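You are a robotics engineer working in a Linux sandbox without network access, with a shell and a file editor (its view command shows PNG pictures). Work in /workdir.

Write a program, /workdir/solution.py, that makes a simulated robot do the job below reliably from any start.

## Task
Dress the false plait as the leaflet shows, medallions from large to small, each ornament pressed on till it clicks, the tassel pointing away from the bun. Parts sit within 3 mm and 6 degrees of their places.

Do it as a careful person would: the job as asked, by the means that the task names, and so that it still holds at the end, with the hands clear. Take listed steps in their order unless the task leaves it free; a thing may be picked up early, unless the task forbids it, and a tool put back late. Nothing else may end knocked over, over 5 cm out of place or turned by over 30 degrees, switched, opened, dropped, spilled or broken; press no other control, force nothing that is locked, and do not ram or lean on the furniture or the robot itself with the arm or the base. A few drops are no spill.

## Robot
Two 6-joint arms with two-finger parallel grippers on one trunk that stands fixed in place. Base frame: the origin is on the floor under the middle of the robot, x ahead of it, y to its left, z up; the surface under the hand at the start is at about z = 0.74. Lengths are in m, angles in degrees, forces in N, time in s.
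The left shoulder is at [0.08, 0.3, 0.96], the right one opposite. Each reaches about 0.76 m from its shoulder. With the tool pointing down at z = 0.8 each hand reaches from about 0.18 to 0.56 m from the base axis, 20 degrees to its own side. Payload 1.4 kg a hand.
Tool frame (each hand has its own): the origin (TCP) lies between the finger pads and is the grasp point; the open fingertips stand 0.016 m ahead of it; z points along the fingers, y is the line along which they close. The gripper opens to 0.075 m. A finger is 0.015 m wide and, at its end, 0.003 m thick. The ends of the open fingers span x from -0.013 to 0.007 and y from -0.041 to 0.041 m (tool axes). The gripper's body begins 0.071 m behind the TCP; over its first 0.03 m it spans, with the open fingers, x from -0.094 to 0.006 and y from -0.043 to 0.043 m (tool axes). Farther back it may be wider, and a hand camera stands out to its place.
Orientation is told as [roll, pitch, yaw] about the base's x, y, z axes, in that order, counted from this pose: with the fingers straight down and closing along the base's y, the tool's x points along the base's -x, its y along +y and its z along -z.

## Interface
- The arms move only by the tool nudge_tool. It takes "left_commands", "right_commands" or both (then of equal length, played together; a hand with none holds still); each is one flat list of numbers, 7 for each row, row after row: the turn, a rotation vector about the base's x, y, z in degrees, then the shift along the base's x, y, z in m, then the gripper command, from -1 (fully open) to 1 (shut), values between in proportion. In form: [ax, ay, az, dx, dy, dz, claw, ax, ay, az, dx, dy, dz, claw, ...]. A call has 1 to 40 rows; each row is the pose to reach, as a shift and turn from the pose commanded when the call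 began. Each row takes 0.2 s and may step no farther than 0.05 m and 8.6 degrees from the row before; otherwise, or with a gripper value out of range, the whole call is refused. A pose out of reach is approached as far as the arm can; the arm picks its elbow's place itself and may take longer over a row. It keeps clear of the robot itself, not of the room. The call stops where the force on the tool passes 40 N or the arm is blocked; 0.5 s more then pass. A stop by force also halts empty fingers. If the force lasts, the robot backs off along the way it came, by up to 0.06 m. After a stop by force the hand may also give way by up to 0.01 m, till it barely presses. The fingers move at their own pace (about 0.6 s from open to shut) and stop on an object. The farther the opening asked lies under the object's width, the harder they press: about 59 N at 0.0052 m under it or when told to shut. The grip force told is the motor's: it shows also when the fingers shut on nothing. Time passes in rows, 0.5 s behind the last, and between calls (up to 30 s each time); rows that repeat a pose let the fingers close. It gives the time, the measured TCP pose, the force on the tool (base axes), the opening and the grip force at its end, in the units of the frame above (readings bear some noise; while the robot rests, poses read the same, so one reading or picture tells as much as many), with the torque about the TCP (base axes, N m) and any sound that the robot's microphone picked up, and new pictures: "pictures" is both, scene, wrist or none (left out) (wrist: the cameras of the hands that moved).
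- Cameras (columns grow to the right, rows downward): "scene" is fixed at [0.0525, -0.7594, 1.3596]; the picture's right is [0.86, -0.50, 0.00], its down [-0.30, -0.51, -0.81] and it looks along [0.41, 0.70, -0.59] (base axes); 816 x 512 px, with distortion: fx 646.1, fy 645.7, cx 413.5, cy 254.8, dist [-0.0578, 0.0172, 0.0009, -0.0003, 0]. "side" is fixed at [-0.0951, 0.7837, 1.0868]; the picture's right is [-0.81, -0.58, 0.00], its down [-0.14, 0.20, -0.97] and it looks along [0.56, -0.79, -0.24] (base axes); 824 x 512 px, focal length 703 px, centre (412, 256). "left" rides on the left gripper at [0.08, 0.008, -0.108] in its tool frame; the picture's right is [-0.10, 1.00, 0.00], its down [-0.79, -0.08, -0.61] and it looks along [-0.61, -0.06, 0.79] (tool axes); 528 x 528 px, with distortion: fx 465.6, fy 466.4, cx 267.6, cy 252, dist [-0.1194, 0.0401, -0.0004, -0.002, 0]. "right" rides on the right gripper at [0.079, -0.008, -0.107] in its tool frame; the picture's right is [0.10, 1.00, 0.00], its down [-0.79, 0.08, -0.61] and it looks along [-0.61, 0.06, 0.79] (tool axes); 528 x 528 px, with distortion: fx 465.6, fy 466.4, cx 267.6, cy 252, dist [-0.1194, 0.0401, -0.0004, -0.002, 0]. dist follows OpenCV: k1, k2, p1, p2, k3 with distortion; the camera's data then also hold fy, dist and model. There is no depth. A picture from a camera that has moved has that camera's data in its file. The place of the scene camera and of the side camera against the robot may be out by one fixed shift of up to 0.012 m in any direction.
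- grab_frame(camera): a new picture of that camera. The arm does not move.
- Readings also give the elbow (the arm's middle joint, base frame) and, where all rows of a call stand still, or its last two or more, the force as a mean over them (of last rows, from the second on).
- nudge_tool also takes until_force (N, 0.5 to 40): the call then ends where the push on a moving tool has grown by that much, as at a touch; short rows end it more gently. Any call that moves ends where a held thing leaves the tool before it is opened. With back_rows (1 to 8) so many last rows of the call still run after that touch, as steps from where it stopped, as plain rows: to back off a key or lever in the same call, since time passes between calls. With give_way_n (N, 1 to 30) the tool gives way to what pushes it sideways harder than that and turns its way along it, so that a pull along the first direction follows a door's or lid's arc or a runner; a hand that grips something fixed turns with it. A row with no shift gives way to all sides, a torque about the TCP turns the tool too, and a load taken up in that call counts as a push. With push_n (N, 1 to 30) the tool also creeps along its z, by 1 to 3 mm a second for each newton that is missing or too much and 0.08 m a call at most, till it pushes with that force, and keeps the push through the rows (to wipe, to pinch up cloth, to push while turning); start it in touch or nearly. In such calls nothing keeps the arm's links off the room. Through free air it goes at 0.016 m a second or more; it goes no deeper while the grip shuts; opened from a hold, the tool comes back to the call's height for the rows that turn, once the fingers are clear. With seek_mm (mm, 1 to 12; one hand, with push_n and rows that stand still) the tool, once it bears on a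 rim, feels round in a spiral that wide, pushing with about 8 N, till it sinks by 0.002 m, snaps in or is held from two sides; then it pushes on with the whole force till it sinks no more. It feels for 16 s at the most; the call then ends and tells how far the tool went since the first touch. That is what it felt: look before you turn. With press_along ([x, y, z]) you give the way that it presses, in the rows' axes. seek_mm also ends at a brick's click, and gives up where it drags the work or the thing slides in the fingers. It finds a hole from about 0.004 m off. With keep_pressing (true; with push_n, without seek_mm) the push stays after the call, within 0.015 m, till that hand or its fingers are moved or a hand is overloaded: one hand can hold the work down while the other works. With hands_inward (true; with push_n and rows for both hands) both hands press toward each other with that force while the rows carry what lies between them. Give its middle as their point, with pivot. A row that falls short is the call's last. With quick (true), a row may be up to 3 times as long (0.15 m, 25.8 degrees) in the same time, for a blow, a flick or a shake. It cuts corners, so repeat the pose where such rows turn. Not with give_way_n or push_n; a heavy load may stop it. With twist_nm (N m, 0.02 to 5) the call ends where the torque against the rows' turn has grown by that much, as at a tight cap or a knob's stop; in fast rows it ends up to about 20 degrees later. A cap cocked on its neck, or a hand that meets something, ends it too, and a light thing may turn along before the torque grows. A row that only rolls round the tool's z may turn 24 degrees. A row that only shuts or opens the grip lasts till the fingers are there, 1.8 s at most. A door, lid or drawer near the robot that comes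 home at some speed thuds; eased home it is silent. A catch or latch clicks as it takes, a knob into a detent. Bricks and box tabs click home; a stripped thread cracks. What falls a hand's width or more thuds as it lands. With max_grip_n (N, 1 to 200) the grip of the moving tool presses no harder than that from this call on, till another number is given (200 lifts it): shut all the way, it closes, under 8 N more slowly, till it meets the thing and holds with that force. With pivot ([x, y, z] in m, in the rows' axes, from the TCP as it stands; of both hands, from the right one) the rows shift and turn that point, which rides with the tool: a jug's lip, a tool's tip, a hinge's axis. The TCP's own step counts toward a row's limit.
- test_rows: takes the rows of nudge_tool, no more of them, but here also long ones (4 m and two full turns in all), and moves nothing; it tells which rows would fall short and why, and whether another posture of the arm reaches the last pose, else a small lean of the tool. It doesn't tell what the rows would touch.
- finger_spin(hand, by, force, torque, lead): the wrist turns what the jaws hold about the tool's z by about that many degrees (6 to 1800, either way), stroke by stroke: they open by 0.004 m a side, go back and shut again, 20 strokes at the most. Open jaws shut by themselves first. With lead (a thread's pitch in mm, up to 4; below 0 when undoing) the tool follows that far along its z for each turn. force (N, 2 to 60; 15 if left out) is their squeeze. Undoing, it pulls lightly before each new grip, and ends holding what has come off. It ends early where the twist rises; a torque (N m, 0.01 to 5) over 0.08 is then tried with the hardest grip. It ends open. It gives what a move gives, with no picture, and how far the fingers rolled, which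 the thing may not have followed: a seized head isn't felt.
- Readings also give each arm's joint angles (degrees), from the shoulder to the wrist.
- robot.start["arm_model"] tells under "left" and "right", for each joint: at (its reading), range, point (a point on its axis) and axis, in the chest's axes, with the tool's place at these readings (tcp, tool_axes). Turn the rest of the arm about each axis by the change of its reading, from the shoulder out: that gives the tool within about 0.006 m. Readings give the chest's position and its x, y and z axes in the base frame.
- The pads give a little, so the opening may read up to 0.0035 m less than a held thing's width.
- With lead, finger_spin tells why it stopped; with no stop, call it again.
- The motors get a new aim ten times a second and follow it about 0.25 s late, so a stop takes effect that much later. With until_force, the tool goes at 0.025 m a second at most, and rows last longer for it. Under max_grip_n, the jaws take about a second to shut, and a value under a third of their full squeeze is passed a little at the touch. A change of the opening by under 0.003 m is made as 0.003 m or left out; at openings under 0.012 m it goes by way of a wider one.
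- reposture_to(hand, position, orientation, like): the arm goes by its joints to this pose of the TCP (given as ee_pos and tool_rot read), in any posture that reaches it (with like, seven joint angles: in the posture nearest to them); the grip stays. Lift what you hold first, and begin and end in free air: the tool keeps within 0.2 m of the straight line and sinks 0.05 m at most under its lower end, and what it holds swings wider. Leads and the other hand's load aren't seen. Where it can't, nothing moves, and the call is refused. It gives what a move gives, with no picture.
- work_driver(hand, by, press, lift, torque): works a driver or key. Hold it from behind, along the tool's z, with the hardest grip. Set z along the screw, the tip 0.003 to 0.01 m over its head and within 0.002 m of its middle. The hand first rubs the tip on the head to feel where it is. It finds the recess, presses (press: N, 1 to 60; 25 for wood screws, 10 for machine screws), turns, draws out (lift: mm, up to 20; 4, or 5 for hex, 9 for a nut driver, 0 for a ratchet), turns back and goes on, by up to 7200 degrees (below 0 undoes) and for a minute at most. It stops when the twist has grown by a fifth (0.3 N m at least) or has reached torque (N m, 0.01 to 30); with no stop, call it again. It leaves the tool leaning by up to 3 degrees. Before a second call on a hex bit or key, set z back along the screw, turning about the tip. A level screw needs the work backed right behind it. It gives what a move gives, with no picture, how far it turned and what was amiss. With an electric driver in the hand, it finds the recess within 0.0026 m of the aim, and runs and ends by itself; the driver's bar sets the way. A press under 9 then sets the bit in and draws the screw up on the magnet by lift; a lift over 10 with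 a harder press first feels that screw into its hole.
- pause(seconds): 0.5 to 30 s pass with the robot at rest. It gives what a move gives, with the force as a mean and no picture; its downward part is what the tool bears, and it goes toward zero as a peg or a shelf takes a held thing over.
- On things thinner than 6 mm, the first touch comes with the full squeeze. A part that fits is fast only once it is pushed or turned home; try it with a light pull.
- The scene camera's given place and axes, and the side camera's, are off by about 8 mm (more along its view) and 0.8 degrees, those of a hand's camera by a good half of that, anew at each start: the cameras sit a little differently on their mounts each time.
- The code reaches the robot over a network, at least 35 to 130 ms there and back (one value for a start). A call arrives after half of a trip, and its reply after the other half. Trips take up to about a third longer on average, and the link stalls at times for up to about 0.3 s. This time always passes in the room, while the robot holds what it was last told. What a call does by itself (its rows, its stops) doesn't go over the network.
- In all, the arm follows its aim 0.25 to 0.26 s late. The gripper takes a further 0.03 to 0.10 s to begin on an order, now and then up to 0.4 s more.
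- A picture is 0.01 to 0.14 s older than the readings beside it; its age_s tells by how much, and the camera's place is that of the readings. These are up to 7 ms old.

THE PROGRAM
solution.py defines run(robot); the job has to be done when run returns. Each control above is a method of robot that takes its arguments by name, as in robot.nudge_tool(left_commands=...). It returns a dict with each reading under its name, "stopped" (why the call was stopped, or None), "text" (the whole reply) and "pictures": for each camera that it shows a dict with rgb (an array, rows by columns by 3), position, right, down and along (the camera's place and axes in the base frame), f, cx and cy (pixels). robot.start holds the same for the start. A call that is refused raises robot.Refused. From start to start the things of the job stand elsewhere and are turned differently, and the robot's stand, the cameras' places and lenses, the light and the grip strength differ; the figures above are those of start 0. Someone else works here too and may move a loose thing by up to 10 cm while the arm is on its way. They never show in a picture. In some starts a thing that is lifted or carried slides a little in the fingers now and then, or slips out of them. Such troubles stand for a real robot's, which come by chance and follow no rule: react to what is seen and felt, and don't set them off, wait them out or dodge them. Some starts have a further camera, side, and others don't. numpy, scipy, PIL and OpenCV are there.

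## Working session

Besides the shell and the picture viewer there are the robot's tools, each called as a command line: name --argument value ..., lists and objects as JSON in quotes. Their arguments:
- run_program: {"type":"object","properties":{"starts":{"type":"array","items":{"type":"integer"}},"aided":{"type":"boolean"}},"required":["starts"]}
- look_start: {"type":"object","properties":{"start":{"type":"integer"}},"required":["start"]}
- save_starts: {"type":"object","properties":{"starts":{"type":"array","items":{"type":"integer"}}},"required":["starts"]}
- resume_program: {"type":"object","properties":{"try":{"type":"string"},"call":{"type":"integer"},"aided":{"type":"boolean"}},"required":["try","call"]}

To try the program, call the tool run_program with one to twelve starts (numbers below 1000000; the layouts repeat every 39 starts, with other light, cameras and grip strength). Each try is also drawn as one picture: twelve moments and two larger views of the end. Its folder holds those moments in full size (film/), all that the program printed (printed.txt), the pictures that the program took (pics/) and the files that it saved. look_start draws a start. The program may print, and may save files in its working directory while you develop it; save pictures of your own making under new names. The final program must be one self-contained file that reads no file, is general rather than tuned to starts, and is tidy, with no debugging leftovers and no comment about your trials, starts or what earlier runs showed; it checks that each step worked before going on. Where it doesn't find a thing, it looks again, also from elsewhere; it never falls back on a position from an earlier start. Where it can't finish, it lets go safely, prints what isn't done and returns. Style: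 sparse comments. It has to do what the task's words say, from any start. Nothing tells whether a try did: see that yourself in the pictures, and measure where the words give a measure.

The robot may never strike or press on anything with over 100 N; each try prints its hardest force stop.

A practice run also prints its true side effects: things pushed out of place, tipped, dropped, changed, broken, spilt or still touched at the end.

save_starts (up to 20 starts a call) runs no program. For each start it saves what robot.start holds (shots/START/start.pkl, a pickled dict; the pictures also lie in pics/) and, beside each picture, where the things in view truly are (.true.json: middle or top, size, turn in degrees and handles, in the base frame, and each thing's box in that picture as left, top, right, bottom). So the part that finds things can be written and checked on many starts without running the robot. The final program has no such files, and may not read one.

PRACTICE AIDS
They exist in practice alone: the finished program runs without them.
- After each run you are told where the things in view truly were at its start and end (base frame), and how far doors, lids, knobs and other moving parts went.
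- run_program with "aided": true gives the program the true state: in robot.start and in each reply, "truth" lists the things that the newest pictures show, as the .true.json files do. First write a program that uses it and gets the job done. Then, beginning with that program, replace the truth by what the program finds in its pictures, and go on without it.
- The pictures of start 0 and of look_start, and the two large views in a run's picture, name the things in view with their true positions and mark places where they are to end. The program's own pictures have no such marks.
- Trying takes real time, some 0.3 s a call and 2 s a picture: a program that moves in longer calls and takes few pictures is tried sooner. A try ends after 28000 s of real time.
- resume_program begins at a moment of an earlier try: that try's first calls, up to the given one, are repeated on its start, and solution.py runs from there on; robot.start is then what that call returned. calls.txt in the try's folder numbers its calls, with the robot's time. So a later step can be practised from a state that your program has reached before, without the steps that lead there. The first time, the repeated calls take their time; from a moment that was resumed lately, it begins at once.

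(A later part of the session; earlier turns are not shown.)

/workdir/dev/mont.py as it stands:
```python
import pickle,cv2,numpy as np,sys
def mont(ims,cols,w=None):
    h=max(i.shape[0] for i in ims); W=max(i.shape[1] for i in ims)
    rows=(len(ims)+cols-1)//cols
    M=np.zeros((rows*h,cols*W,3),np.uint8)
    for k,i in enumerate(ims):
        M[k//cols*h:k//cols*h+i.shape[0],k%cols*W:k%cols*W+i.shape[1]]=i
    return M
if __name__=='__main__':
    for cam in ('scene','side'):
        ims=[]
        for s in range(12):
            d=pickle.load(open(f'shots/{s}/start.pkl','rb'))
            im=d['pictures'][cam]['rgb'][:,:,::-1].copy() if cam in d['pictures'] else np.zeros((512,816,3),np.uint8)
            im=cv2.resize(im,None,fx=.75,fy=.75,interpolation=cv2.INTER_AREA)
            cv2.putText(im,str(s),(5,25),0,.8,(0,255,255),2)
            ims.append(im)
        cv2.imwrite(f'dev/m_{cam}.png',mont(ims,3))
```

```bash
cd /workdir && cat dev/src/00_head.py dev/src/10_kin.py
```

```text
"""Dress the false plait: find each ornament, carry it to its stud and press it home."""
from collections import namedtuple
from itertools import combinations, product

import cv2
import numpy as np
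from scipy.ndimage import gaussian_filter1d, maximum_filter
from scipy.spatial.transform import Rotation

UP = np.array([0.0, 0.0, 1.0])

# The kit in the leaflet's order. Studs are in the plait's frame, whose x runs
# from the bun to the tassel. A face repeats `folds` times in a full turn.
Part = namedtuple("Part", "name radius pearls hues folds stud pad")
PARTS = [
    Part("head jewel", 0.0250, 38, (-25, 22), 8, (-0.142, 0.0), "red"),
    Part("moon", 0.0145, 22, (190, 270), 1, (-0.187, -0.026), "blue"),
    Part("sun", 0.0145, 22, (15, 50), 12, (-0.187, 0.026), "orange"),
    Part("first medallion", 0.0230, 35, (60, 170), 8, (-0.075, 0.0), "green"),
    Part("second medallion", 0.0205, 31, (-25, 24), 8, (-0.021, 0.0), "red"),
    Part("third medallion", 0.0180, 27, (60, 170), 8, (0.028, 0.0), "green"),
    Part("fourth medallion", 0.0155, 23, (-25, 21), 8, (0.072, 0.0), "red"),
    Part("fifth medallion", 0.0130, 20, (38, 170), 12, (0.111, 0.0), "green"),
    Part("tassel", 0.0130, 20, (-25, 33), 1, (0.148, 0.0), "yellow"),
]
MOON, TASSEL = PARTS[1], PARTS[-1]
PAD_CHROMA = {"red": (1, -1, 0), "green": (-1, 1, 0), "blue": (-1, 0, 1),
              "orange": (1, 0, -1), "yellow": (0.5, 0.5, -1)}
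PAD_RADIUS, PIN_RADIUS, PIN_HEIGHT = 0.0095, 0.0027, 0.0065
PEARL_RADIUS, PEARL_INSET = 0.0016, 0.0024
FACE_HEIGHT = 0.0095
FELT_HALF = np.array([0.216, 0.0585])
TABLE_Z, TRAY_Z, FELT_Z, PAD_Z = 0.740, 0.745, 0.752, 0.7708


def unit(v):
    return v / np.linalg.norm(v, axis=-1, keepdims=True)


def turn(vector):
    return cv2.Rodrigues(np.array(vector, float))[0]


def turn_vector(matrix):
    return Rotation.from_matrix(matrix).as_rotvec()


def circle(angles):
    return np.stack([np.cos(angles), np.sin(angles), np.zeros_like(angles)], -1)


def spokes(count):
    return circle(np.arange(count) * 2 * np.pi / count)


def wrap(angle, period=2 * np.pi):
    return (angle + period / 2) % period - period / 2


class Pose:
    """A rigid placing; `a @ b` chains two and `a(points)` maps points."""

    def __init__(self, p=(0, 0, 0), R=np.eye(3)):
        self.p, self.R = np.array(p, float), np.array(R, float)

    def __call__(self, points):
        return np.asarray(points) @ self.R.T + self.p

    def __matmul__(self, other):
        return Pose(self(other.p), self.R @ other.R)

    def inverse(self):
        return Pose(-self.p @ self.R, self.R.T)

    def moved(self, shift=(0, 0, 0), spin=(0, 0, 0)):
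        return Pose(self.p + shift, turn(spin) @ self.R)

    @property
    def yaw(self):
        return np.arctan2(self.R[1, 0] - self.R[0, 1], self.R[0, 0] + self.R[1, 1])

    @property
    def tilt(self):
        return np.arccos(np.clip(self.R[2, 2], -1, 1))


def level(p, yaw=0.0):
    return Pose(p, turn(UP * yaw))


def seat(part):
    """Where a part's face belongs, in the plait's frame."""
    return Pose([*part.stud, FACE_HEIGHT])


# ---------------------------------------------------------------- kinematics

JOINT_POINTS = np.array([[0.06, 0, 0.9191], [0.08, 0, 0.96], [0.08, 0, 1.224],
                         [0.325, 0, 1.284], [0.3645, 0, 1.21], [0.325, 0, 1.1747]])
JOINT_AXES = np.array([[0, 0, 1.0], [0, 1, 0], [0, 1, 0], [0, 1, 0], [1, 0, 0], [0, 0, 1]])
TOOL_DOWN = np.diag([-1.0, 1.0, -1.0])
TOOL_AT_ZERO = Pose([0.281, 0, 1.0437], TOOL_DOWN)
SHOULDER_Y = {"left": 0.3, "right": -0.3}
FULL_GAP = 0.075
FINGERTIP = np.array([0.0068, 0.00166, 0.0148])
PINCH = np.array([0.0005, 0.0, 0.0115])
FINGER_HULLS = [
    np.array([[0.0068, 0.0004, 0.0148], [0.0068, 0.003, 0.0148], [-0.002, 0, 0.016],
              [-0.012, 0, 0.006], [0.0045, 0, -0.001], [0.0045, 0.0065, -0.004],
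              [-0.018, 0, -0.004], [-0.018, 0.006, -0.004]]),
    np.array([[0.0045, 0, -0.001], [0.0045, 0.0065, -0.004], [-0.018, 0, -0.004],
              [0, 0.003, -0.062], [0, 0.029, -0.062], [0, 0.027, -0.047],
              [-0.065, 0.003, -0.064], [-0.065, 0.029, -0.07]]),
]


def forward(side, q):
    """The tool's pose, and each joint's point and axis."""
    chain, points, axes = Pose([0, SHOULDER_Y[side], 0]), [], []
    for point, axis, angle in zip(JOINT_POINTS, JOINT_AXES, q):
        points.append(chain(point))
        axes.append(chain.R @ axis)
        R = turn(axis * angle)
        chain = chain @ Pose(point - R @ point, R)
    return chain @ TOOL_AT_ZERO, np.array(points), np.array(axes)


def jacobian(at, points, axes):
    return np.vstack([np.cross(axes, at - points).T, axes.T])


def inverse(side, goal, q):
    """Joint angles near q that put the tool at goal, or None."""
    q = np.array(q, float)
    for _ in range(25):
        tool, points, axes = forward(side, q)
        miss = np.r_[goal.p - tool.p, turn_vector(goal.R @ tool.R.T)]
        if np.abs(miss).max() < 1e-5:
            return q
        J = jacobian(tool.p, points, axes)
        step = np.linalg.solve(J.T @ J + 1e-5 * np.eye(6), J.T @ miss)
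        q += step * min(1, 0.4 / np.abs(step).max())
    return None


def hand_axes(yaw, lean):
    """Tool axes with the fingers leaning outward by `lean` toward `yaw`."""
    return turn(UP * yaw) @ turn([0, -lean, 0]) @ TOOL_DOWN


def finger_hulls(gap):
    return [(hull + [0, gap / 2, 0]) * [1, sign, 1] for hull in FINGER_HULLS for sign in (-1, 1)]
```

```bash
cd /workdir && cat dev/src/20_vision.py
```

```text
# -------------------------------------------------------------------- vision

Edges = namedtuple("Edges", "points pixels normals")
Sighting = namedtuple("Sighting", "pose covariance support")


class View:
    """A picture with its camera's pose; hidden pixels are NaN."""

    def __init__(self, picture, camera):
        self.rgb = picture["rgb"].astype(np.float32)
        self.camera = camera
        self.focal = np.array([picture["f"], picture.get("fy", picture["f"])])
        self.centre = np.array([picture["cx"], picture["cy"]])
        self.dist = np.array(picture.get("dist", np.zeros(5)), float)

    def project(self, points):
        local = (points - self.camera.p) @ self.camera.R
        depth = np.maximum(local[..., 2], 1e-3)
        x, y = local[..., 0] / depth, local[..., 1] / depth
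        k1, k2, p1, p2, k3 = self.dist
        r = np.minimum(x * x + y * y, 2)
        a, b = np.clip(x, -2, 2), np.clip(y, -2, 2)
        return np.stack([x * k + 2 * p1 * a * b + p2 * (r + 2 * a * a),
                         y * k + p1 * (r + 2 * b * b) + 2 * p2 * a * b], -1) * self.focal + self.centre

    def rays(self, pixels):
        raw = ((np.array(pixels, float) - self.centre) / self.focal).reshape(-1, 1, 2)
        flat = cv2.undistortPoints(raw, np.eye(3), self.dist)[:, 0]
        return np.c_[flat, np.ones(len(flat))] @ self.camera.R.T

    def on_plane(self, pixels, z):
        rays = self.rays(pixels)
        return self.camera.p + rays * (z - self.camera.p[2]) / np.minimum(rays[:, 2:], -1e-3)

    def scale(self, point):
        """Pixels per metre at a point."""
        return self.focal[0] / max((point - self.camera.p) @ self.camera.R[:, 2], 0.03)

    def at(self, pixels):
        pixels = np.clip(pixels, -9, 9999).astype(np.float32)
        grid = pixels.reshape(len(pixels), -1, 2)
        colours = cv2.remap(self.rgb, grid, None, cv2.INTER_LINEAR, borderValue=(np.nan,) * 3)
        return colours.reshape(pixels.shape[:-1] + (3,))

    def sample(self, points):
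        return self.at(self.project(points))

    def hide(self, points):
        mask = np.zeros(self.rgb.shape[:2], np.uint8)
        outline = cv2.convexHull(np.clip(self.project(points), -3e3, 3e3).round().astype(np.int32))
        cv2.fillConvexPoly(mask, outline, 1)
        self.rgb[mask > 0] = np.nan


def hue_and_saturation(rgb):
    hsv = cv2.cvtColor(np.nan_to_num(rgb).astype(np.float32).reshape(1, -1, 3), cv2.COLOR_RGB2HSV)
    hsv = hsv.reshape(rgb.shape)
    return (hsv[..., 0] + 60) % 360 - 60, hsv[..., 1]


def find_fingertips(view):
    """The shift of a hand camera on its mount, from the open fingers' outline, or None."""
    bright = view.rgb.max(-1)
    smooth = np.log(cv2.GaussianBlur(bright, (0, 0), 1.0) + 10)
    nominal = (FINGERTIP + [0, FULL_GAP / 2, 0]) * np.array([[1, -1, 1], [1, 1, 1]])
    tips = []
    for tip, hull in zip(view.project(nominal), finger_hulls(FULL_GAP)):
        corners = view.project(hull) - tip
        x, y = (tip - 60).round().astype(int)
        score, count = 0, 0
        for a, b, steps in ((5, 1, 8), (1, 0, 3), (0, 3, 8)):
            side = corners[b] - corners[a]
            out = unit(side[::-1] * [1, -1])
            out *= 3 * np.sign(out @ (corners[a] - corners.mean(0)))
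            for spot in corners[a] + side * (np.arange(steps)[:, None] + 0.5) / steps:
                outside, inside = (smooth[y + v:y + v + 120, x + u:x + u + 120] for u, v in
                                   np.round([spot + out, spot - out]).astype(int))
                score, count = score + np.tanh(2 * (outside - inside)), count + 1
        if score.max() < 0.55 * count:
            return None
        v, u = np.unravel_index(score.argmax(), score.shape)
        x, y = x + u - 10, y + v - 7
        patch = cv2.resize(bright[y:y + 20, x:x + 20], None, fx=5, fy=5, interpolation=cv2.INTER_CUBIC)
        dark = patch < (np.median(patch[55:90, 35:65]) + np.median(patch[:25])) / 2
        labels = cv2.connectedComponents(dark.astype(np.uint8))[1]
        rows, columns = np.nonzero(labels == labels[75, 50])
        top = rows.min()
        tips.append([x + (columns[rows < top + 25].mean() + 0.5) / 5 - 0.5, y + top / 5 - 0.5])
    rays = view.rays(tips)
    span = nominal[1] - nominal[0]
    depths = np.linalg.lstsq(rays.T * [-1, 1], span, rcond=None)[0]
    seen = view.camera.p + rays * depths[:, None]
    shift = (nominal - seen).mean(0)
    if np.linalg.norm(seen[1] - seen[0] - span) > 0.002 or np.linalg.norm(shift) > 0.025:
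        return None
    return shift


def trace(view, pose, points, outward, reach, chroma=None):
    """Search across an outline for a fall in `chroma`, or without it for a row of pearls."""
    along = np.cross(UP, outward) * 1e-4
    pixels = view.project(pose(points))
    tangents = unit(view.project(pose(points + along)) - pixels + 1e-12)
    normals = tangents[:, ::-1] * [1, -1]
    facing = ((view.project(pose(points + outward * 1e-4)) - pixels) * normals).sum(1)
    normals[facing < 0] *= -1
    half = 0 if chroma else int(round(2 * PEARL_RADIUS * view.scale(pose(points.mean(0)))))
    size = int(2 * reach) + 4
    steps = np.arange(-size - half, size + half + 1) / 2
    width = 1.5 if chroma else 0.4 * half
    grid = (pixels[:, None, None] + normals[:, None, None] * steps[:, None]
            + tangents[:, None, None] * np.linspace(-width, width, 5)[:, None, None])
    colours = view.at(grid)
    profile = (colours @ np.array(chroma) if chroma else colours.min(-1)).mean(1)
    fall = -gaussian_filter1d(profile, 1.2, order=1, axis=1, mode="nearest", truncate=2.5)
    if not chroma:
        fall = np.sqrt(np.maximum(-fall[:, :-2 * half], 0) * np.maximum(fall[:, 2 * half:], 0))
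        steps = steps[half:-half]
    known, fall = np.isfinite(fall), np.nan_to_num(fall)
    best, peak = fall.argmax(1), fall.max(1)
    near = np.abs(steps - steps[best][:, None]) <= 1.5
    weight = np.maximum(fall - 0.5 * peak[:, None], 0) * near
    offset = (weight * steps).sum(1) / (weight.sum(1) + 1e-9)
    good = (peak > 2) & (np.abs(offset) < reach) & known[:, size] & (known | ~near).all(1)
    return Edges(points[good], (pixels + normals * offset[:, None])[good], normals[good])


def fit(view, pose, prior, spread, edges, tolerance):
    """Robustly move `pose` so that its outline meets the edges."""
    points, pixels, normals = (np.concatenate(field) for field in zip(*edges))
    if len(points) < 8:
        return None

    def misses(trial):
        return ((view.project(trial(points)) - pixels) * normals).sum(1)

    stiffness = np.diag(1 / np.square(spread))
    for _ in range(6):
        miss = misses(pose)
        J = np.array([misses(pose.moved(d[:3], d[3:])) - miss for d in np.eye(6) * 1e-6]).T * 1e6
        weight = 3 / (1 + (miss / tolerance) ** 2) ** 2
        drift = np.r_[pose.p - prior.p, turn_vector(pose.R @ prior.R.T)]
        covariance = np.linalg.inv(J.T * weight @ J + stiffness)
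        step = -covariance @ (J.T @ (weight * miss) + stiffness @ drift)
        pose = pose.moved(step[:3], step[3:])
    return Sighting(pose, covariance, int((np.abs(misses(pose)) < 1).sum()))


def ring_scores(view, plane, reach, radii):
    """A grid on the plane, and for each radius how much a bright ring surrounds colour there."""
    cell = 0.0007
    steps = np.arange(-reach - radii[-1] - 0.004, reach + radii[-1] + 0.004, cell)
    grid = plane(np.stack(np.broadcast_arrays(steps[:, None], steps, 0.0), -1))
    colours = cv2.GaussianBlur(view.sample(grid), (3, 3), 0.9)
    white = np.log(colours.min(-1) + 25)
    vivid = np.log(colours.max(-1) + 25) - white

    def shifted(image, by):
        matrix = np.float32([[1, 0, -by[1] / cell], [0, 1, -by[0] / cell]])
        return cv2.warpAffine(image, matrix, image.shape[::-1], flags=cv2.INTER_NEAREST)

    scores = np.zeros((len(radii),) + white.shape, np.float32)
    for way in spokes(24):
        inner = np.maximum(*(np.minimum(white - shifted(white, inset), shifted(vivid, inset) - vivid)
                             for inset in (-0.0021 * way, -0.0030 * way)))
        outer = 2 * (white - shifted(white, 0.0022 * way)) + 0.15
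        evidence = np.clip(np.nan_to_num(np.minimum(inner, outer)), 0, 0.3) / (0.3 * 24)
        for score, radius in zip(scores, radii):
            score += shifted(evidence, radius * way)
    return grid, scores


def harmonics(values):
    """Spectrum round a ring of samples, some of them hidden."""
    known = np.isfinite(values)
    if known.mean() < 0.3:
        return np.zeros(len(values), complex)
    centred = np.where(known, values - values[known].mean(), 0)
    return np.fft.fft(centred.reshape(len(values), -1).mean(1)).conj() / known.mean() / len(values)


def face_yaw(view, pose, part):
    """How far the part is turned from `pose` about its own axis; None for a tassel without cones."""
    ring = part.radius - PEARL_INSET
    ways = spokes(180)[:, None]
    if part is MOON:
        face = view.sample(pose(ways * np.linspace(0.1, 0.7, 12)[:, None] * ring - 0.0006 * UP))
        return np.angle(-harmonics(face.min(-1))[1])
    face = view.sample(pose(ways * np.linspace(0.45, 0.72, 8)[:, None] * ring - 0.0004 * UP))
    gold = face[..., 0] if part.hues[1] > 100 else face[..., 1]
    folds = 12 if part is TASSEL else part.folds
    yaw = np.angle(harmonics(gold / face.sum(-1).clip(1))[folds]) / folds
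    if part is TASSEL:
        around = view.sample(pose(ways * np.linspace(0.020, 0.034, 8)[:, None] - 0.001 * UP))
        hue, saturation = hue_and_saturation(around)
        cones = ((hue > 25) & (hue < 62) & (saturation > 0.55)).mean(1)
        beyond = view.sample(pose(ways * np.linspace(0.042, 0.050, 4)[:, None])).max(-1)
        tufts = (beyond < 0.5 * np.nanmedian(face.max(-1))).mean(1)
        bunch = gaussian_filter1d(cones * (1 + tufts), 9, mode="wrap")
        rough = np.radians(2.0 * bunch.argmax())
        return rough + wrap(yaw - rough, 2 * np.pi / folds) if bunch.max() > 0.2 else None
    return yaw


def has_colour(view, pose, part):
    ring = part.radius - PEARL_INSET
    face = view.sample(pose(spokes(48)[:, None] * np.linspace(0.5 * ring, ring - 0.0028, 4)[:, None]))
    face = face[np.isfinite(face[..., 0])]
    if len(face) < 50:
        return False
    chroma = np.ptp(face, axis=1)
    hue, saturation = hue_and_saturation(face[chroma >= np.median(chroma)].mean(0))
    return saturation > 0.25 and part.hues[0] < hue < part.hues[1]


def confirm_part(view, guess, part):
    """Fit the ring of pearls; their number and the enamel's colour must be the part's."""
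    ring, ways, pose = part.radius - PEARL_INSET, spokes(48), guess
    if not has_colour(view, guess, part):
        return None
    for reach, tolerance in ((0.002, 3.0), (0.0015, 2.0), (0.001, 1.5), (0.0008, 1.2)):
        edges = trace(view, pose, ways * ring, ways, reach * view.scale(pose.p))
        sighting = fit(view, pose, guess, [0.02] * 3 + [0.1, 0.1, 0.001], [edges], tolerance)
        if sighting is None:
            return None
        pose = sighting.pose
    beads = view.sample(pose(spokes(192)[:, None] * (ring + np.c_[[-6e-4, 0, 6e-4]]))).min(-1)
    whole = sighting.support >= max(22, 36 * np.isfinite(beads).mean())
    if not whole or 16 + np.abs(harmonics(beads))[16:48].argmax() != part.pearls:
        return None
    yaw = face_yaw(view, pose, part)
    return None if yaw is None else sighting._replace(pose=pose @ level([0, 0, 0], yaw))


def find_parts(view, plane, reach, parts):
    """The parts whose faces lie near `plane`, within `reach` of its origin."""
    rings = [part.radius - PEARL_INSET for part in parts]
    radii = np.arange(0.88 * min(rings), 1.13 * max(rings), 0.0006)
    grid, scores = ring_scores(view, plane, reach, radii)
    found = {}
    for part, ring in zip(parts, rings):
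        fitting = np.abs(radii / ring - 1) < 0.13
        best = scores[fitting].max(0)
        peaks = np.argwhere((best == maximum_filter(best, 5)) & (best > 0.2))
        for i, j in sorted(peaks, key=lambda peak: -best[tuple(peak)])[:25]:
            radius = radii[fitting][scores[fitting, i, j].argmax()]
            guess = Pose(view.camera.p + (grid[i, j] - view.camera.p) * ring / radius, plane.R)
            sighting = confirm_part(view, guess, part)
            if sighting:
                found[part] = sighting
                break
    return found


def hair_half_width(x):
    return np.interp(x, [-0.216, -0.205, -0.18, -0.14, -0.118, -0.108, 0.15, 0.159],
                     [0, 0.038, 0.055, 0.055, 0.042, 0.028, 0.015, 0], left=-1, right=-1)


def plait_edges(view, pose, dressed, reach):
    """Bare pads and their pins, the pearls of mounted parts, and the felt's border."""
    eye = pose.inverse()(view.camera.p)
    edges = []
    for part in PARTS:
        stud = np.array([*part.stud, 0])
        if part in dressed:
            ring = seat(part)(spokes(24) * (part.radius - PEARL_INSET))
            edges.append(trace(view, pose, ring, spokes(24), reach))
            continue
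        away = np.arctan2(*(stud - eye)[1::-1])
        rim = circle(away + np.radians(np.r_[-85:-24:10, 25:86:10]))
        pin = circle(away + np.radians(np.r_[110:251:28]))
        points = stud + np.vstack([rim * PAD_RADIUS, pin * PIN_RADIUS])
        edges.append(trace(view, pose, points, np.vstack([rim, -pin]), reach, PAD_CHROMA[part.pad]))
    border = [(x, y * FELT_HALF[1], 0, y) for x in np.arange(-0.21, 0.211, 0.007) for y in (-1, 1)]
    border += [(x * FELT_HALF[0], y, x, 0) for y in np.arange(-0.049, 0.05, 0.007) for x in (-1, 1)]
    points = np.array([(x, y, FELT_Z - PAD_Z) for x, y, _, _ in border])
    outward = np.array([(x, y, 0.0) for _, _, x, y in border])
    sight = points + (eye - points) / (eye - points)[:, 2:] * np.linspace(0, 0.02, 5)[:, None, None]
    clear = (np.abs(sight[..., 1]) > hair_half_width(sight[..., 0]) + 0.004).all(0)
    return edges, trace(view, pose, points[clear], outward[clear], 1.5 * reach, (-0.3, 0, 1))


def plait_likeness(view, pose, dressed):
    """How much the picture looks like the plait at `pose`: dark hair, pale felt, coloured studs."""
    x = np.arange(-0.2, 0.135, 0.008)
    hair = np.array([(a, side * 0.7 * hair_half_width(a), -0.005) for a in x for side in (-1, 1)])
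    felt = np.array([(a, side * 0.047, FELT_Z - PAD_Z) for a in x[12:] + 0.02 for side in (-1, 1)])
    score = np.nansum(np.clip((105 - view.sample(pose(hair)).max(-1)) / 25, -1, 1))
    score += np.nansum(np.clip((view.sample(pose(felt)).min(-1) - 75) / 25, -1, 1))
    for part in PARTS:
        spots = spokes(10) * 0.0065 + [*part.stud, FACE_HEIGHT * (part in dressed)]
        chroma = view.sample(pose(spots)) @ PAD_CHROMA[part.pad]
        score += np.nansum(np.clip(chroma / 20 - 1, -1, 1))
    return score


def plait_guesses(view, expected, dressed):
    """Poses that put studs of the right colour on the coloured spots in the picture."""
    hue, saturation = hue_and_saturation(cv2.GaussianBlur(view.rgb, (3, 3), 1))
    vivid = (saturation > 0.4) & (np.ptp(view.rgb, axis=-1) > 35)
    matches = []
    for colour, low, high in (("red", -25, 10), ("green", 95, 170), ("blue", 205, 255)):
        mask = (vivid & (hue > low) & (hue < high)).astype(np.uint8)
        mask = cv2.morphologyEx(mask, cv2.MORPH_CLOSE, np.ones((5, 5)))
        _, _, stats, centres = cv2.connectedComponentsWithStats(mask)
        for index in 1 + np.argsort(-stats[1:, 4])[:7]:
            for part in PARTS:
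                spot = view.on_plane(centres[index], PAD_Z + FACE_HEIGHT * (part in dressed))[0]
                if (part.pad == colour and stats[index, 4] > 120
                        and np.linalg.norm(spot - view.camera.p) < 0.5):
                    matches.append((np.array([*part.stud, FACE_HEIGHT * (part in dressed)]), spot))
    guesses = []
    if expected is not None:
        guesses += [expected] + [expected.moved(spot - expected(stud)) for stud, spot in matches]
    for (stud, spot), (other_stud, other_spot) in combinations(matches, 2):
        model, seen = complex(*(other_stud - stud)[:2]), complex(*(other_spot - spot)[:2])
        if abs(seen) > 0.02 and 0.85 < abs(model / seen) < 1.15:
            guess = level([0, 0, 0], np.angle(seen / model))
            spot = view.camera.p + (spot - view.camera.p) * abs(model / seen)
            guesses.append(guess.moved(spot - guess(stud)))
    return guesses


def find_plait(view, expected, dressed):
    guesses = plait_guesses(view, expected, dressed)
    ranked = sorted(guesses, key=lambda guess: -plait_likeness(view, guess, dressed))
    best = None
    for guess in guesses[:expected is not None] + ranked[:4]:
        pose = guess
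        for reach, tolerance in ((9, 7.0), (6, 4.0), (4, 2.0), (2.5, 1.2), (2, 1.0)):
            studs, border = plait_edges(view, pose, dressed, reach)
            sighting = fit(view, pose, guess, [0.01] * 3 + [0.03] * 3, studs + [border], tolerance)
            if sighting is None:
                break
            pose = sighting.pose
        else:
            convincing = (sum(len(edges.points) for edges in studs) >= 20 and len(border.points) >= 10
                          and sighting.support >= 45 and plait_likeness(view, pose, dressed) > 20)
            if convincing and pose.tilt < 0.2 and (best is None or sighting.support > best.support):
                best = sighting
    return best
```

```bash
cd /workdir && cat dev/src/30_arm.py dev/exp/e0.py dev/exp/e4.py dev/exp/logger.py
```

```text
# ---------------------------------------------------------------------- arms

JOINT_SIGNS = {"left": [-1, 1, 1, 1, 1, 1], "right": [1, 1, 1, 1, -1, -1]}
JOINT_SLACK = np.radians([0.55, 1.3, 1.15, 1.15, 0.9, 0.85])
JOINT_STIFFNESS = np.array([80.0, 80, 80, 10, 10, 10])


class Arm:
    """One arm, driven in joint space so that its friction and reading errors can be made up for."""

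    def __init__(self, robot, side):
        self.robot, self.side = robot, side
        self.offsets = np.zeros(6)
        self.slack = np.array([JOINT_SLACK, JOINT_SLACK])
        self.opening = FULL_GAP
        self.read(robot.start)
        self.aim = self.q
        self.mount = None

    def read(self, reply):
        def reading(name):
            return np.array(reply[f"{self.side}_{name}"], float)

        axes = Rotation.from_euler("xyz", reading("tool_rot"), degrees=True).as_matrix() @ TOOL_DOWN
        angles = reading("joint angles")[[0, 1, 3, 4, 5, 6]] - [0, 0, 90, 90, 90, 0]
        rough = np.radians(angles * JOINT_SIGNS[self.side])
        exact = inverse(self.side, Pose(reading("ee_pos"), axes), rough)
        self.q = rough if exact is None else exact
        self.gap, self.force, self.reply = reading("finger_gap"), reading("ft_force"), reply

    @property
    def tool(self):
        return forward(self.side, self.q + self.offsets)[0]

    def jacobian(self, at):
        return jacobian(at, *forward(self.side, self.q + self.offsets)[1:])

    def picture(self):
        picture = self.robot.grab_frame(camera=self.side)["pictures"][self.side]
        if self.mount is None:
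            axes = np.transpose([picture[name] for name in ("right", "down", "along")])
            camera = Pose(picture["position"], turn(turn_vector(axes)))
            self.mount = forward(self.side, self.q)[0].inverse() @ camera
        return picture

    def look(self):
        picture, tool = self.picture(), self.tool
        view = View(picture, tool @ self.mount)
        for hull in finger_hulls(self.gap):
            view.hide(tool(hull))
        return view

    def send(self, aims, **options):
        for first in range(0, len(aims), 40):
            origin, rows = forward(self.side, self.aim)[0], []
            for aim in aims[first:first + 40]:
                tool = forward(self.side, aim)[0]
                rows += [*np.degrees(turn_vector(tool.R @ origin.R.T)), *(tool.p - origin.p),
                         1 - 2 * self.opening / FULL_GAP]
            self.read(self.robot.nudge_tool(**{f"{self.side}_commands": list(map(float, rows))}, **options))
            self.aim = aim

    def path(self, goals, step):
        path, here = [self.q], self.tool
        for goal in goals:
            shift, spin = goal.p - here.p, turn_vector(goal.R @ here.R.T)
            count = int(max(np.linalg.norm(shift) / step, np.linalg.norm(spin) / 0.07)) + 1
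            for share in np.arange(1, count + 1) / count:
                q = inverse(self.side, here.moved(shift * share, spin * share), path[-1] + self.offsets)
                path.append(q - self.offsets)
            here = goal

    def follow(self, path):
        """Lead each joint along the path by its slack, and learn the slack from where it stops."""
        way, aims = np.zeros(6), [self.q]
        for before, after in zip(path, path[1:]):
            way = np.clip(way + (after - before) / np.radians(0.1), -1, 1)
            aims.append(after + way * np.where(way > 0, *self.slack))
        self.send(aims + [aims[-1]] * 2 + [path[-1]])
        lead = (aims[-1] - self.q) * way
        for slack, moved in zip(self.slack, (way > 0.99, way < -0.99)):
            slack += 0.6 * moved * (np.clip(lead, 0.3 * JOINT_SLACK, 2.2 * JOINT_SLACK) - slack)

    def go(self, *goals, step=0.03):
        self.follow(self.path(goals, step))

    def grip(self, opening):
        self.opening = opening
        self.send([self.aim] * 3)


def calibrate(arm):
    sg = 1 if arm.side == 'left' else -1
    pics = [arm.picture()]
    arm.go(Pose([.40, sg * .36, 1.0], hand_axes(0, .9)))
    pics.append(arm.picture())
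    sh = find_fingertips(View(dict(pics[1], rgb=np.maximum(pics[0]['rgb'], pics[1]['rgb'])), arm.mount))
    print('mount', sh * 1e3, [None if (x := find_fingertips(View(p, arm.mount))) is None else x * 1e3 for p in pics])
    arm.mount.p += sh
    arm.P = np.diag(np.radians([1.5] * 6) ** 2)

def learn(arm, s, z):
    rel = arm.tool.inverse() @ s.pose
    rows = [2, 3, 4]
    H = arm.jacobian(s.pose.p)[rows]
    r = np.r_[z - s.pose.p[2], np.cross(s.pose.R[:, 2], UP)[:2]]
    N = s.covariance[np.ix_(rows, rows)] + np.diag([.001, .005, .005]) ** 2
    arm.P += np.eye(6) * np.radians(.1) ** 2
    G = arm.P @ H.T @ np.linalg.inv(H @ arm.P @ H.T + N)
    arm.offsets = arm.offsets + G @ r; arm.P -= G @ H @ arm.P
    print('  learn', r * [1e3, 57, 57], np.sqrt(np.diag(N)) * [1e3, 57, 57], np.degrees(arm.offsets), s.support)
    return arm.tool @ rel

def pinch_at(p, yaw, lean):
    R = hand_axes(yaw, lean)
    return Pose(p - R @ PINCH, R)

def show(arm, tag, goal=None):
    e = '' if goal is None else np.r_[(arm.tool.p - goal.p) * 1e3, np.degrees(turn_vector(arm.tool.R @ goal.R.T))]
    extra = {k: v for k, v in arm.reply.items() if not k.startswith(('left', 'right', 'chest', 'text', 'pictures', 'truth')) and v is not None}
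    print(tag, arm.tool(PINCH) * 1e3, e, 'F', arm.force, 'gap %.1f' % (arm.gap * 1e3), extra)

S = np.radians([[.58, 1.4, .8, 1.25, 1.0, 1.0], [.58, 1.55, 1.1, 1.3, 1.0, 1.0]])
def follow(self, path):
    way, aims = np.zeros(6), [self.q]
    for before, after in zip(path, path[1:]):
        way = np.clip(way + (after - before) / np.radians(0.15), -1, 1)
        aims.append(after + way * np.where(way > 0, *S))
    self.send(aims + [aims[-1]] * 2 + [path[-1]])
Arm.follow = follow
def run(robot):
    arm = Arm(robot, 'left')
    calibrate(arm)
    dressed = []
    T0 = truth_parts(robot.start['truth'])
    plait = T0['plait']
    for part in (PARTS[3], PARTS[7]):
        lean = np.radians(22); target = PARTS[3] if part is PARTS[3] else PARTS[0]
        at = T0[part]
        arm.opening = 2 * part.radius + .024
        for h in (.08, .035):
            arm.go(pinch_at(np.r_[at.p[:2], TRAY_Z + .006 + h], 0, lean))
            at = learn(arm, find_parts(arm.look(), level(at.p), .06, [part])[part], TRAY_Z + FACE_HEIGHT)
        goal = pinch_at(at.p - UP * (FACE_HEIGHT - .005), 0, lean)
        arm.go(goal, step=.008); show(arm, 'down', goal); arm.grip(0)
        hold = arm.tool.inverse() @ level(at.p); hold.p[1] = 0
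        arm.go(goal.moved(.07 * UP))
        for h in (.05, .035):
            arm.go(level(plait(seat(target).p + h * UP), (arm.tool @ hold).yaw) @ hold.inverse())
            view = arm.look()
            view.hide((arm.tool @ hold)(np.vstack([spokes(24) * (part.radius + .001) + z * UP for z in (.002, -FACE_HEIGHT)])))
            plait = learn(arm, find_plait(view, plait, dressed), PAD_Z + .002)
        goal = level(plait(seat(target).p), (arm.tool @ hold).yaw) @ hold.inverse()
        off = lambda: ((arm.tool @ hold).p - plait(seat(target).p)) * 1e3
        for r, a in [(0, 0), (0, 0)] + [(r, a) for r in (2, 3, 4, 5) for a in (0, 90, 180, 270)] + [(7, 90), (0, 0)]:
            d = circle(np.radians(float(a))) * r * .001
            arm.go(goal.moved(d + .014 * UP), step=.01); arm.go(goal.moved(d + .005 * UP), step=.004)
            o = f'r{r} a{a} {off().round(1)}'; q0 = arm.q
            for F in (5, 8, 11):
                arm.send([q0 + arm.jacobian((goal @ hold).p)[2] * -F / JOINT_STIFFNESS + np.linalg.solve(arm.jacobian((goal @ hold).p), [0, 0, -.003, 0, 0, 0])] * 2)
                o += f' -> {off().round(1)} {arm.force[2]:.0f}N {arm.reply.get("heard", "")}'
            print(o)
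            arm.send([arm.q] * 1)
            if 'snap' in o: break
            arm.go(arm.tool.moved(.012 * UP))
        else:
            arm.go(goal, step=.004); q0 = arm.q
            for F in range(6, 26, 2):
                arm.send([q0 + arm.jacobian((goal @ hold).p)[2] * -F / JOINT_STIFFNESS] * 2)
                print(f'f{F} {off().round(1)} {arm.force} {arm.reply.get("heard", "")}')
                if arm.reply.get('heard'): break
            arm.send(list(np.linspace(arm.aim, arm.q, 4)))
            arm.look(); print(truth_parts(robot.last['truth'])[part].raw)
            q0 = arm.q
            for F in (3, 5, 7):
                arm.send([q0 + arm.jacobian((goal @ hold).p)[2] * F / JOINT_STIFFNESS] * 2)
                print(f'pull {F} {off().round(1)} {arm.force} {arm.reply.get("heard", "")}')
            arm.send([q0] * 2)
        arm.grip(2 * part.radius + .01)
        arm.go(goal.moved(.06 * UP), step=.015)
        dressed = [PARTS[3]]


# ---- dev only
import pickle, traceback
np.set_printoptions(precision=2, suppress=True, linewidth=200)
class Logged:
    def __init__(s, robot):
        s._r = robot; s.start = robot.start; s.Refused = robot.Refused; s.log = [('start', {}, robot.start)]; s.last = robot.start
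    def __getattr__(s, name):
        f = getattr(s._r, name)
        def call(**kw):
            try: r = f(**kw)
            except s.Refused as e:
                s.log.append((name, kw, 'REFUSED ' + str(e))); raise
            s.log.append((name, kw, r)); s.last = r
            return r
        return call
    def note(s, tag, **kw): s.log.append(('note', tag, kw))
def truth_parts(T):
    out = {}
    for x in (T['things'] if isinstance(T, dict) else T):
        n = x['name']
        if 'centre' not in x: continue
        c = np.array(x['centre'], float)
        if n == 'false plait': out['plait'] = level([c[0], c[1], PAD_Z], np.radians(x['yaw'])); continue
        if 'tassel' in n: p = TASSEL; c -= .021 * circle(np.radians(x['yaw']))
        elif 'moon' in n: p = MOON
        elif 'sun' in n: p = PARTS[2]
        elif 'head' in n: p = PARTS[0]
        elif 'medallion' in n: p = min(PARTS[3:8], key=lambda p: abs(2 * p.radius - x['size'][0]))
        else: continue
        c[2] = x['foot_top_z'][0] + FACE_HEIGHT
        out[p] = level(c, np.radians(x['yaw'])); out[p].raw = x
    return out
_run = run
def run(robot):
    import contextlib
    robot = Logged(robot); err = ''
    with open('out.txt', 'w') as f, contextlib.redirect_stdout(f):
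        try: _run(robot)
        except Exception: err = traceback.format_exc(); print(err)
        finally: pickle.dump(robot.log, open('log.pkl', 'wb'))
    print(err[-400:] or ''.join(l for l in open('out.txt') if l[0].isupper())[-300:])
```

```bash
cd /workdir && cat dev/face.py dev/t9.py dev/t10.py dev/t11.py dev/t3.py
```

```text
G=dict(inset=2.25,pr=1.6,rimz=-.3,en=4.0,enz=.4,gr=.63,gs=.11,gw=.7,gz=.8,cg=.305,cz=1.1,cgem=.2,sw=.65,sz=.9,m1=8.9,m2=6.7,mx=3.9,mz=1.3,m0=0.,mz2=1.8,pg=.8,se=4.0,gbz=0.,cbz=0.,cmax=3.8,gs0=0.)
def paint_face(part, spots, slant):
    """Where gold and enamel show on a face, in millimetres, seen along `slant`."""
    radius = 1000 * part.radius
    def sector(height, count):
        z = spots + height * slant
        return np.abs(z) * np.exp(1j * wrap(np.angle(z), 2 * np.pi / count))
    def disc(height, size, centre=0):
        return np.abs(spots + height * slant - centre) < size
    def ball(offset, size, way):
        return np.abs(offset) ** 2 - (offset * way.conj()).real ** 2 / (1 + np.abs(way) ** 2) * ((offset * way.conj()).real<0) < size ** 2
    enamel = disc(G['enz'], radius - G['en'])
    pale = ball(spots * (1 - (radius - G['inset']) / np.abs(spots)), G['pr'], slant) & ~enamel
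    gold = ~enamel * (1 - G['pg'] * pale)
    if part is MOON:
        return gold, enamel & ~(disc(G['mz'], G['m1'],G['m0']) & ~disc(G['mz2'], G['m2'], G['mx']))
    inlay = disc(G['cz'], G['cg'] * radius)
    if part.folds == 8:
        z = spots + G['gz'] * slant
        gem = z - G['gr'] * (radius - G['inset']) * z / sector(G['gz'], 8)
        inlay |= (np.abs(gem) < G['gs'] * radius + G['gw']) & ~ball(gem+G['gbz']*slant, G['gs'] * radius+G['gs0'], slant)
    else:
        inlay |= (np.abs(sector(G['sz'], 12).imag) < G['sw']) & disc(G['sz'], radius - G['se'])
    inlay &= ~ball(spots + (G['cz']+G['cbz']) * slant, min(G['cmax'], G['cgem'] * radius), slant)
    return np.maximum(gold, inlay), enamel & ~inlay

def match_face(view, guess, part, dbg=None, plan=(3,3,3,3,2,2,2,1.1,1.1,1.1,1.1), search=(0,4)):
    cell = part.radius / 36
    steps = (np.arange(216) - 107.5) * cell / 3
    fine = steps[:, None] + 1j * steps
    spots = fine[1::3, 1::3]
    points = np.stack([spots.real, spots.imag, 0 * spots.real], -1)
    def blur(image, sigma):
        return cv2.GaussianBlur(image.astype(np.float32), (0, 0), sigma)
    def compare(pose, layers, sigma):
        colours = view.sample(pose(points)) @ [[1, 0.5], [-1, 0.5], [0, -1]]
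        known = np.isfinite(colours[..., 0]) & (np.abs(spots - 0.0005*slant) < part.radius - 0.0006)
        if known.sum()<1500: return -1,None,None,None,None
        stack = np.where(known[..., None], np.dstack([colours, layers]), 0)
        stack = blur(stack, sigma)
        stack /= stack[..., -1:].clip(1e-3)
        seen, basis = stack[..., :2], stack[..., 2:]
        inks = np.linalg.lstsq(basis[known], seen[known], rcond=None)[0]
        drawn = basis @ inks
        return 1 - (seen - drawn)[known].var(0).sum() / seen[known].var(0).sum(), seen, drawn, known, inks
    pose = guess
    period = 2*np.pi/(12 if part is TASSEL else part.folds)
    stiffness = np.diag(1 / np.square([.02]*3+[.2,.2,1]))
    for it, sigma in enumerate(plan):
        if it in (0,4,8):
            eye = pose.inverse()(view.camera.p)
            fs = (complex(*eye[:2]) - fine) / eye[2]
            slant = fs[1::3,1::3]
            gold, enamel = (blur(layer, 2)[1::3, 1::3] for layer in paint_face(part, 1000 * fine, fs))
            layers = np.dstack([gold, enamel, enamel*spots.real/part.radius, enamel*spots.imag/part.radius, np.ones_like(gold)])
        if it in search:
            # the template is turned rather than the pose, so that the slant stays right
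            def trial(a):
                r = np.exp(-1j*a); g,e = paint_face(part, 1000*spots*r, slant*r)
                return compare(pose, np.dstack([g,e,np.ones_like(g)]), sigma*.6)[0]
            a = max(np.arange(-.5,.5,1/12 if part is MOON else 1/4)*period, key=trial)
            pose = pose @ level([0,0,0],a); guess = guess @ level([0,0,0],a)
            eye = pose.inverse()(view.camera.p)
            fs = (complex(*eye[:2]) - fine) / eye[2]
            slant = fs[1::3,1::3]
            gold, enamel = (blur(layer, 2)[1::3, 1::3] for layer in paint_face(part, 1000 * fine, fs))
            layers = np.dstack([gold, enamel, enamel*spots.real/part.radius, enamel*spots.imag/part.radius, np.ones_like(gold)])
        score, seen, drawn, known, inks = compare(pose, layers, sigma)
        if score<0: return None
        gx, gy = (g[known] for g in np.gradient((seen + drawn) / 2, cell, axis=(0, 1)))
        s,z=slant[known],spots[known]
        flows = np.stack([1 + 0 * s, 1j + 0 * s, -s, -s * z.imag, s * z.real, 1j * z], -1)
        J = (gx[..., None] * flows.real[:, None] + gy[..., None] * flows.imag[:, None]).reshape(-1, 6)
        J = J @ np.kron(np.eye(2), pose.R.T)
        miss = (seen - drawn)[known].ravel()
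        weight = 1/(30*(miss.var()+miss**2/4))
        drift = np.r_[pose.p - guess.p, turn_vector(pose.R @ guess.R.T)]
        covariance = np.linalg.inv(J.T * weight @ J + stiffness)
        step = -covariance @ (J.T @ (weight * miss) + stiffness @ drift)
        pose = pose.moved(step[:3], step[3:])
    if dbg is not None: dbg.update(seen=seen,drawn=drawn,known=known,inks=inks,step=step,post=(miss+J@step).var()/miss.var()*(1-score))
    return Sighting(pose, covariance, score)
import sys;sys.path.insert(0,'dev')
from t3 import *
from mont import mont
def closeups(s):
    log=pickle.load(open(f'runs/010_start{s}/log.pkl','rb')); out=[]
    for i,(n,tag,kw) in enumerate(log):
        if n=='note' and tag=='pic':
            _,k,r=log[i-1]; pic=r['pictures'][k['camera']]; tool=Pose(**kw['tool']); v=View(pic,tool@Pose(**kw['mount']))
            for h in finger_hulls(kw['gap']): v.hide(tool(h))
            T=truth_parts(r['truth']['things'] if isinstance(r['truth'],dict) else r['truth'])
            out.append(dict(view=v,tool=tool,part=PARTS[kw['part']],held=kw['held'],at=Pose(**kw['at']),s=s,pic=pic,true=T.get(PARTS[kw['part']])))
    return out
if __name__=='__main__':
    ims=[]
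    C=closeups(0)
    for part in PARTS:
        c=[c for c in C if c['part'] is part][0]
        sg=find_parts(c['view'],level(c['at'].p),.06,[part])[part]
        st=(np.arange(520)-260)*.0001
        g=np.stack(np.broadcast_arrays(st[None,:],-st[:,None],0.),-1)
        im=np.nan_to_num(c['view'].sample(sg.pose(g)))[:,:,::-1].astype(np.uint8).copy()
        for k in range(-25,26):
            cv2.line(im,(260+k*10,260-(5 if k%5==0 else 2)),(260+k*10,260),(0,0,0)); cv2.line(im,(260-(5 if k%5==0 else 2),260+k*10),(260,260+k*10),(0,0,0))
        ims.append(im); print(part.name,unit(sg.pose.inverse()(c['view'].camera.p)))
    cv2.imwrite('dev/a.png',mont(ims,3))
import sys;sys.path.insert(0,'dev')
from t9 import *
exec(open('dev/face.py').read())
if __name__=='__main__':
  ims=[];t0=time.time();R=[]
  for s in (0,5,7,14):
    for k,c in enumerate(closeups(s)):
        part=c['part']; g=c['at']
        if not c['held']:
            sg=find_parts(c['view'],level(g.p),.06,[part]).get(part)
            if sg: g=level(sg.pose.p,sg.pose.yaw)
        d={}; r=match_face(c['view'],g,part,d)
        R.append((s,k,r and vars(r.pose),r and r.support))
        if r is None: print(s,part.name,'none');continue
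        up=c['at'].R[:,2] if c['held'] else UP
        if s in (0,7): print(s,part.name[:6],c['held'],'%.2f'%r.support,(r.pose.p-g.p)*1e3,np.degrees(np.cross(up,r.pose.R[:,2]))[:2],'yaw %.1f'%np.degrees(wrap(r.pose.yaw-c['true'].yaw,2*np.pi/part.folds)),np.sqrt(np.diag(r.covariance))*[1e3,1e3,1e3,57,57,57])
        if s==0 and k%5==3:
            f=lambda a:cv2.resize((np.dstack([128-a[...,1]*.67,128-a[...,0]/2+a[...,1]/3,128+a[...,0]/2+a[...,1]/3])*d['known'][...,None]).clip(0,255).astype(np.uint8),None,fx=2.4,fy=2.4)
            ims.append(np.vstack([f(d['seen']),f(d['drawn'])]))
  pickle.dump(R,open('dev/t10.pkl','wb'))
  cv2.imwrite('dev/a.png',mont(ims,9));print(time.time()-t0)
import sys;sys.path.insert(0,'dev')
from t9 import *
exec(open('dev/face.py').read())
C={s:closeups(s) for s in (0,5,7,14)}
D=[[C[s][k],Pose(**p)] for s,k,p,sc in pickle.load(open('dev/t10.pkl','rb')) if p and sc>.6 and k%5 in (0,1,3)]
def cost(sel,upd=False):
    t=0
    for e in D:
        if not sel(e[0]['part']): continue
        d={}; r=match_face(e[0]['view'],e[1],e[0]['part'],d,plan=(1.,1.,1.) if upd else (1.,),search=())
        t+=np.log(d['post'])
        if upd: e[1]=r.pose
    return t
al=lambda p:True; gem=lambda p:p.folds==8; sp=lambda p:p.folds==12 or p is TASSEL; mo=lambda p:p is MOON; nm=lambda p:p is not MOON
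P=dict(pr=(.1,al),pg=(.05,al),en=(.1,al),enz=(.15,al),gr=(.006,gem),gs0=(.15,gem),gw=(.1,gem),gz=(.15,gem),gbz=(.25,gem),cg=(.008,nm),cz=(.15,nm),cbz=(.25,nm),cgem=(.01,nm),cmax=(.15,gem),sw=(.06,sp),sz=(.15,sp),se=(.2,sp),m1=(.1,mo),m2=(.15,mo),mx=(.15,mo),mz=(.15,mo),mz2=(.15,mo),m0=(.1,mo))
for rnd in range(4):
    print(cost(al,True)/len(D),flush=True)
    for k,(h,sel) in P.items():
        v=G[k]; c=[]
        for d in (-h,0,h): G[k]=v+d; c.append(cost(sel))
        cur=c[0]-2*c[1]+c[2]
        G[k]=v+h*float(np.clip((c[0]-c[2])/2/cur if cur>0 else np.sign(c[0]-c[2])*2,-2.5,2.5))
    print({k:round(v,3) for k,v in G.items()},flush=True)
pickle.dump(G,open('dev/G.pkl','wb'))
import sys,pickle,time,glob;sys.path.insert(0,'dev')
from tab import things
for f in sorted(glob.glob('dev/src/[012]*.py')): exec(compile(open(f).read(),f,'exec'))
np.set_printoptions(precision=2,suppress=True,linewidth=200)
def truth_parts(T):
    out={}
    for x in T:
        n=x['name']
        if 'centre' not in x: continue
        c=np.array(x['centre'],float)
        if 'tassel' in n: p=TASSEL; c-=.021*circle(np.radians(x['yaw']))
        elif 'moon' in n: p=MOON
        elif 'sun' in n: p=PARTS[2]
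        elif 'head' in n: p=PARTS[0]
        elif 'medallion' in n: p=min(PARTS[3:8],key=lambda p:abs(2*p.radius-x['size'][0]))
        else: continue
        c[2]=x['foot_top_z'][0]+FACE_HEIGHT
        out[p]=level(c,np.radians(x['yaw']))
    return out
def campose(p): return Pose(p['position'],np.array([p['right'],p['down'],p['along']]).T)
if __name__=='__main__':
    res={p:[] for p in PARTS}; miss={p:[] for p in PARTS}; t0=time.time()
    for s in range(40):
        d=pickle.load(open(f'shots/{s}/start.pkl','rb')); T=truth_parts(things(s))
        for side in ('left','right'):
            v=View(d['pictures'][side],campose(d['pictures'][side]))
            tool=Pose(d[side+'_ee_pos'],Rotation.from_euler('xyz',d[side+'_tool_rot'],degrees=True).as_matrix()@TOOL_DOWN)
            for h in finger_hulls(.075): v.hide(tool(h))
            c=v.on_plane([[264,230]],.7545)[0]
            F=find_parts(v,level(c),.2,PARTS)
            for p in PARTS:
                if p not in T: continue
                px=v.project(T[p].p)
                if p in F:
                    e=np.r_[(F[p].pose.p-T[p].p)*1e3,np.degrees(wrap(F[p].pose.yaw-T[p].yaw,2*np.pi/p.folds)),np.degrees(F[p].pose.tilt),F[p].support]
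                    res[p].append(e)
                    if np.linalg.norm(e[:3])>40 or abs(e[3])>12 and p.folds==1: print('BAD',s,side,p.name,e)
                elif np.isfinite(v.sample(T[p](spokes(8)*.03))).all(): miss[p].append((s,side))
    print(time.time()-t0)
    for p in PARTS:
        E=np.array(res[p]); print(p.name,len(E),'miss',miss[p])
        if len(E): print('   ',np.median(E,0),E.std(0), np.percentile(E[:,3],[0,10,25,50,75,90,100]))
```

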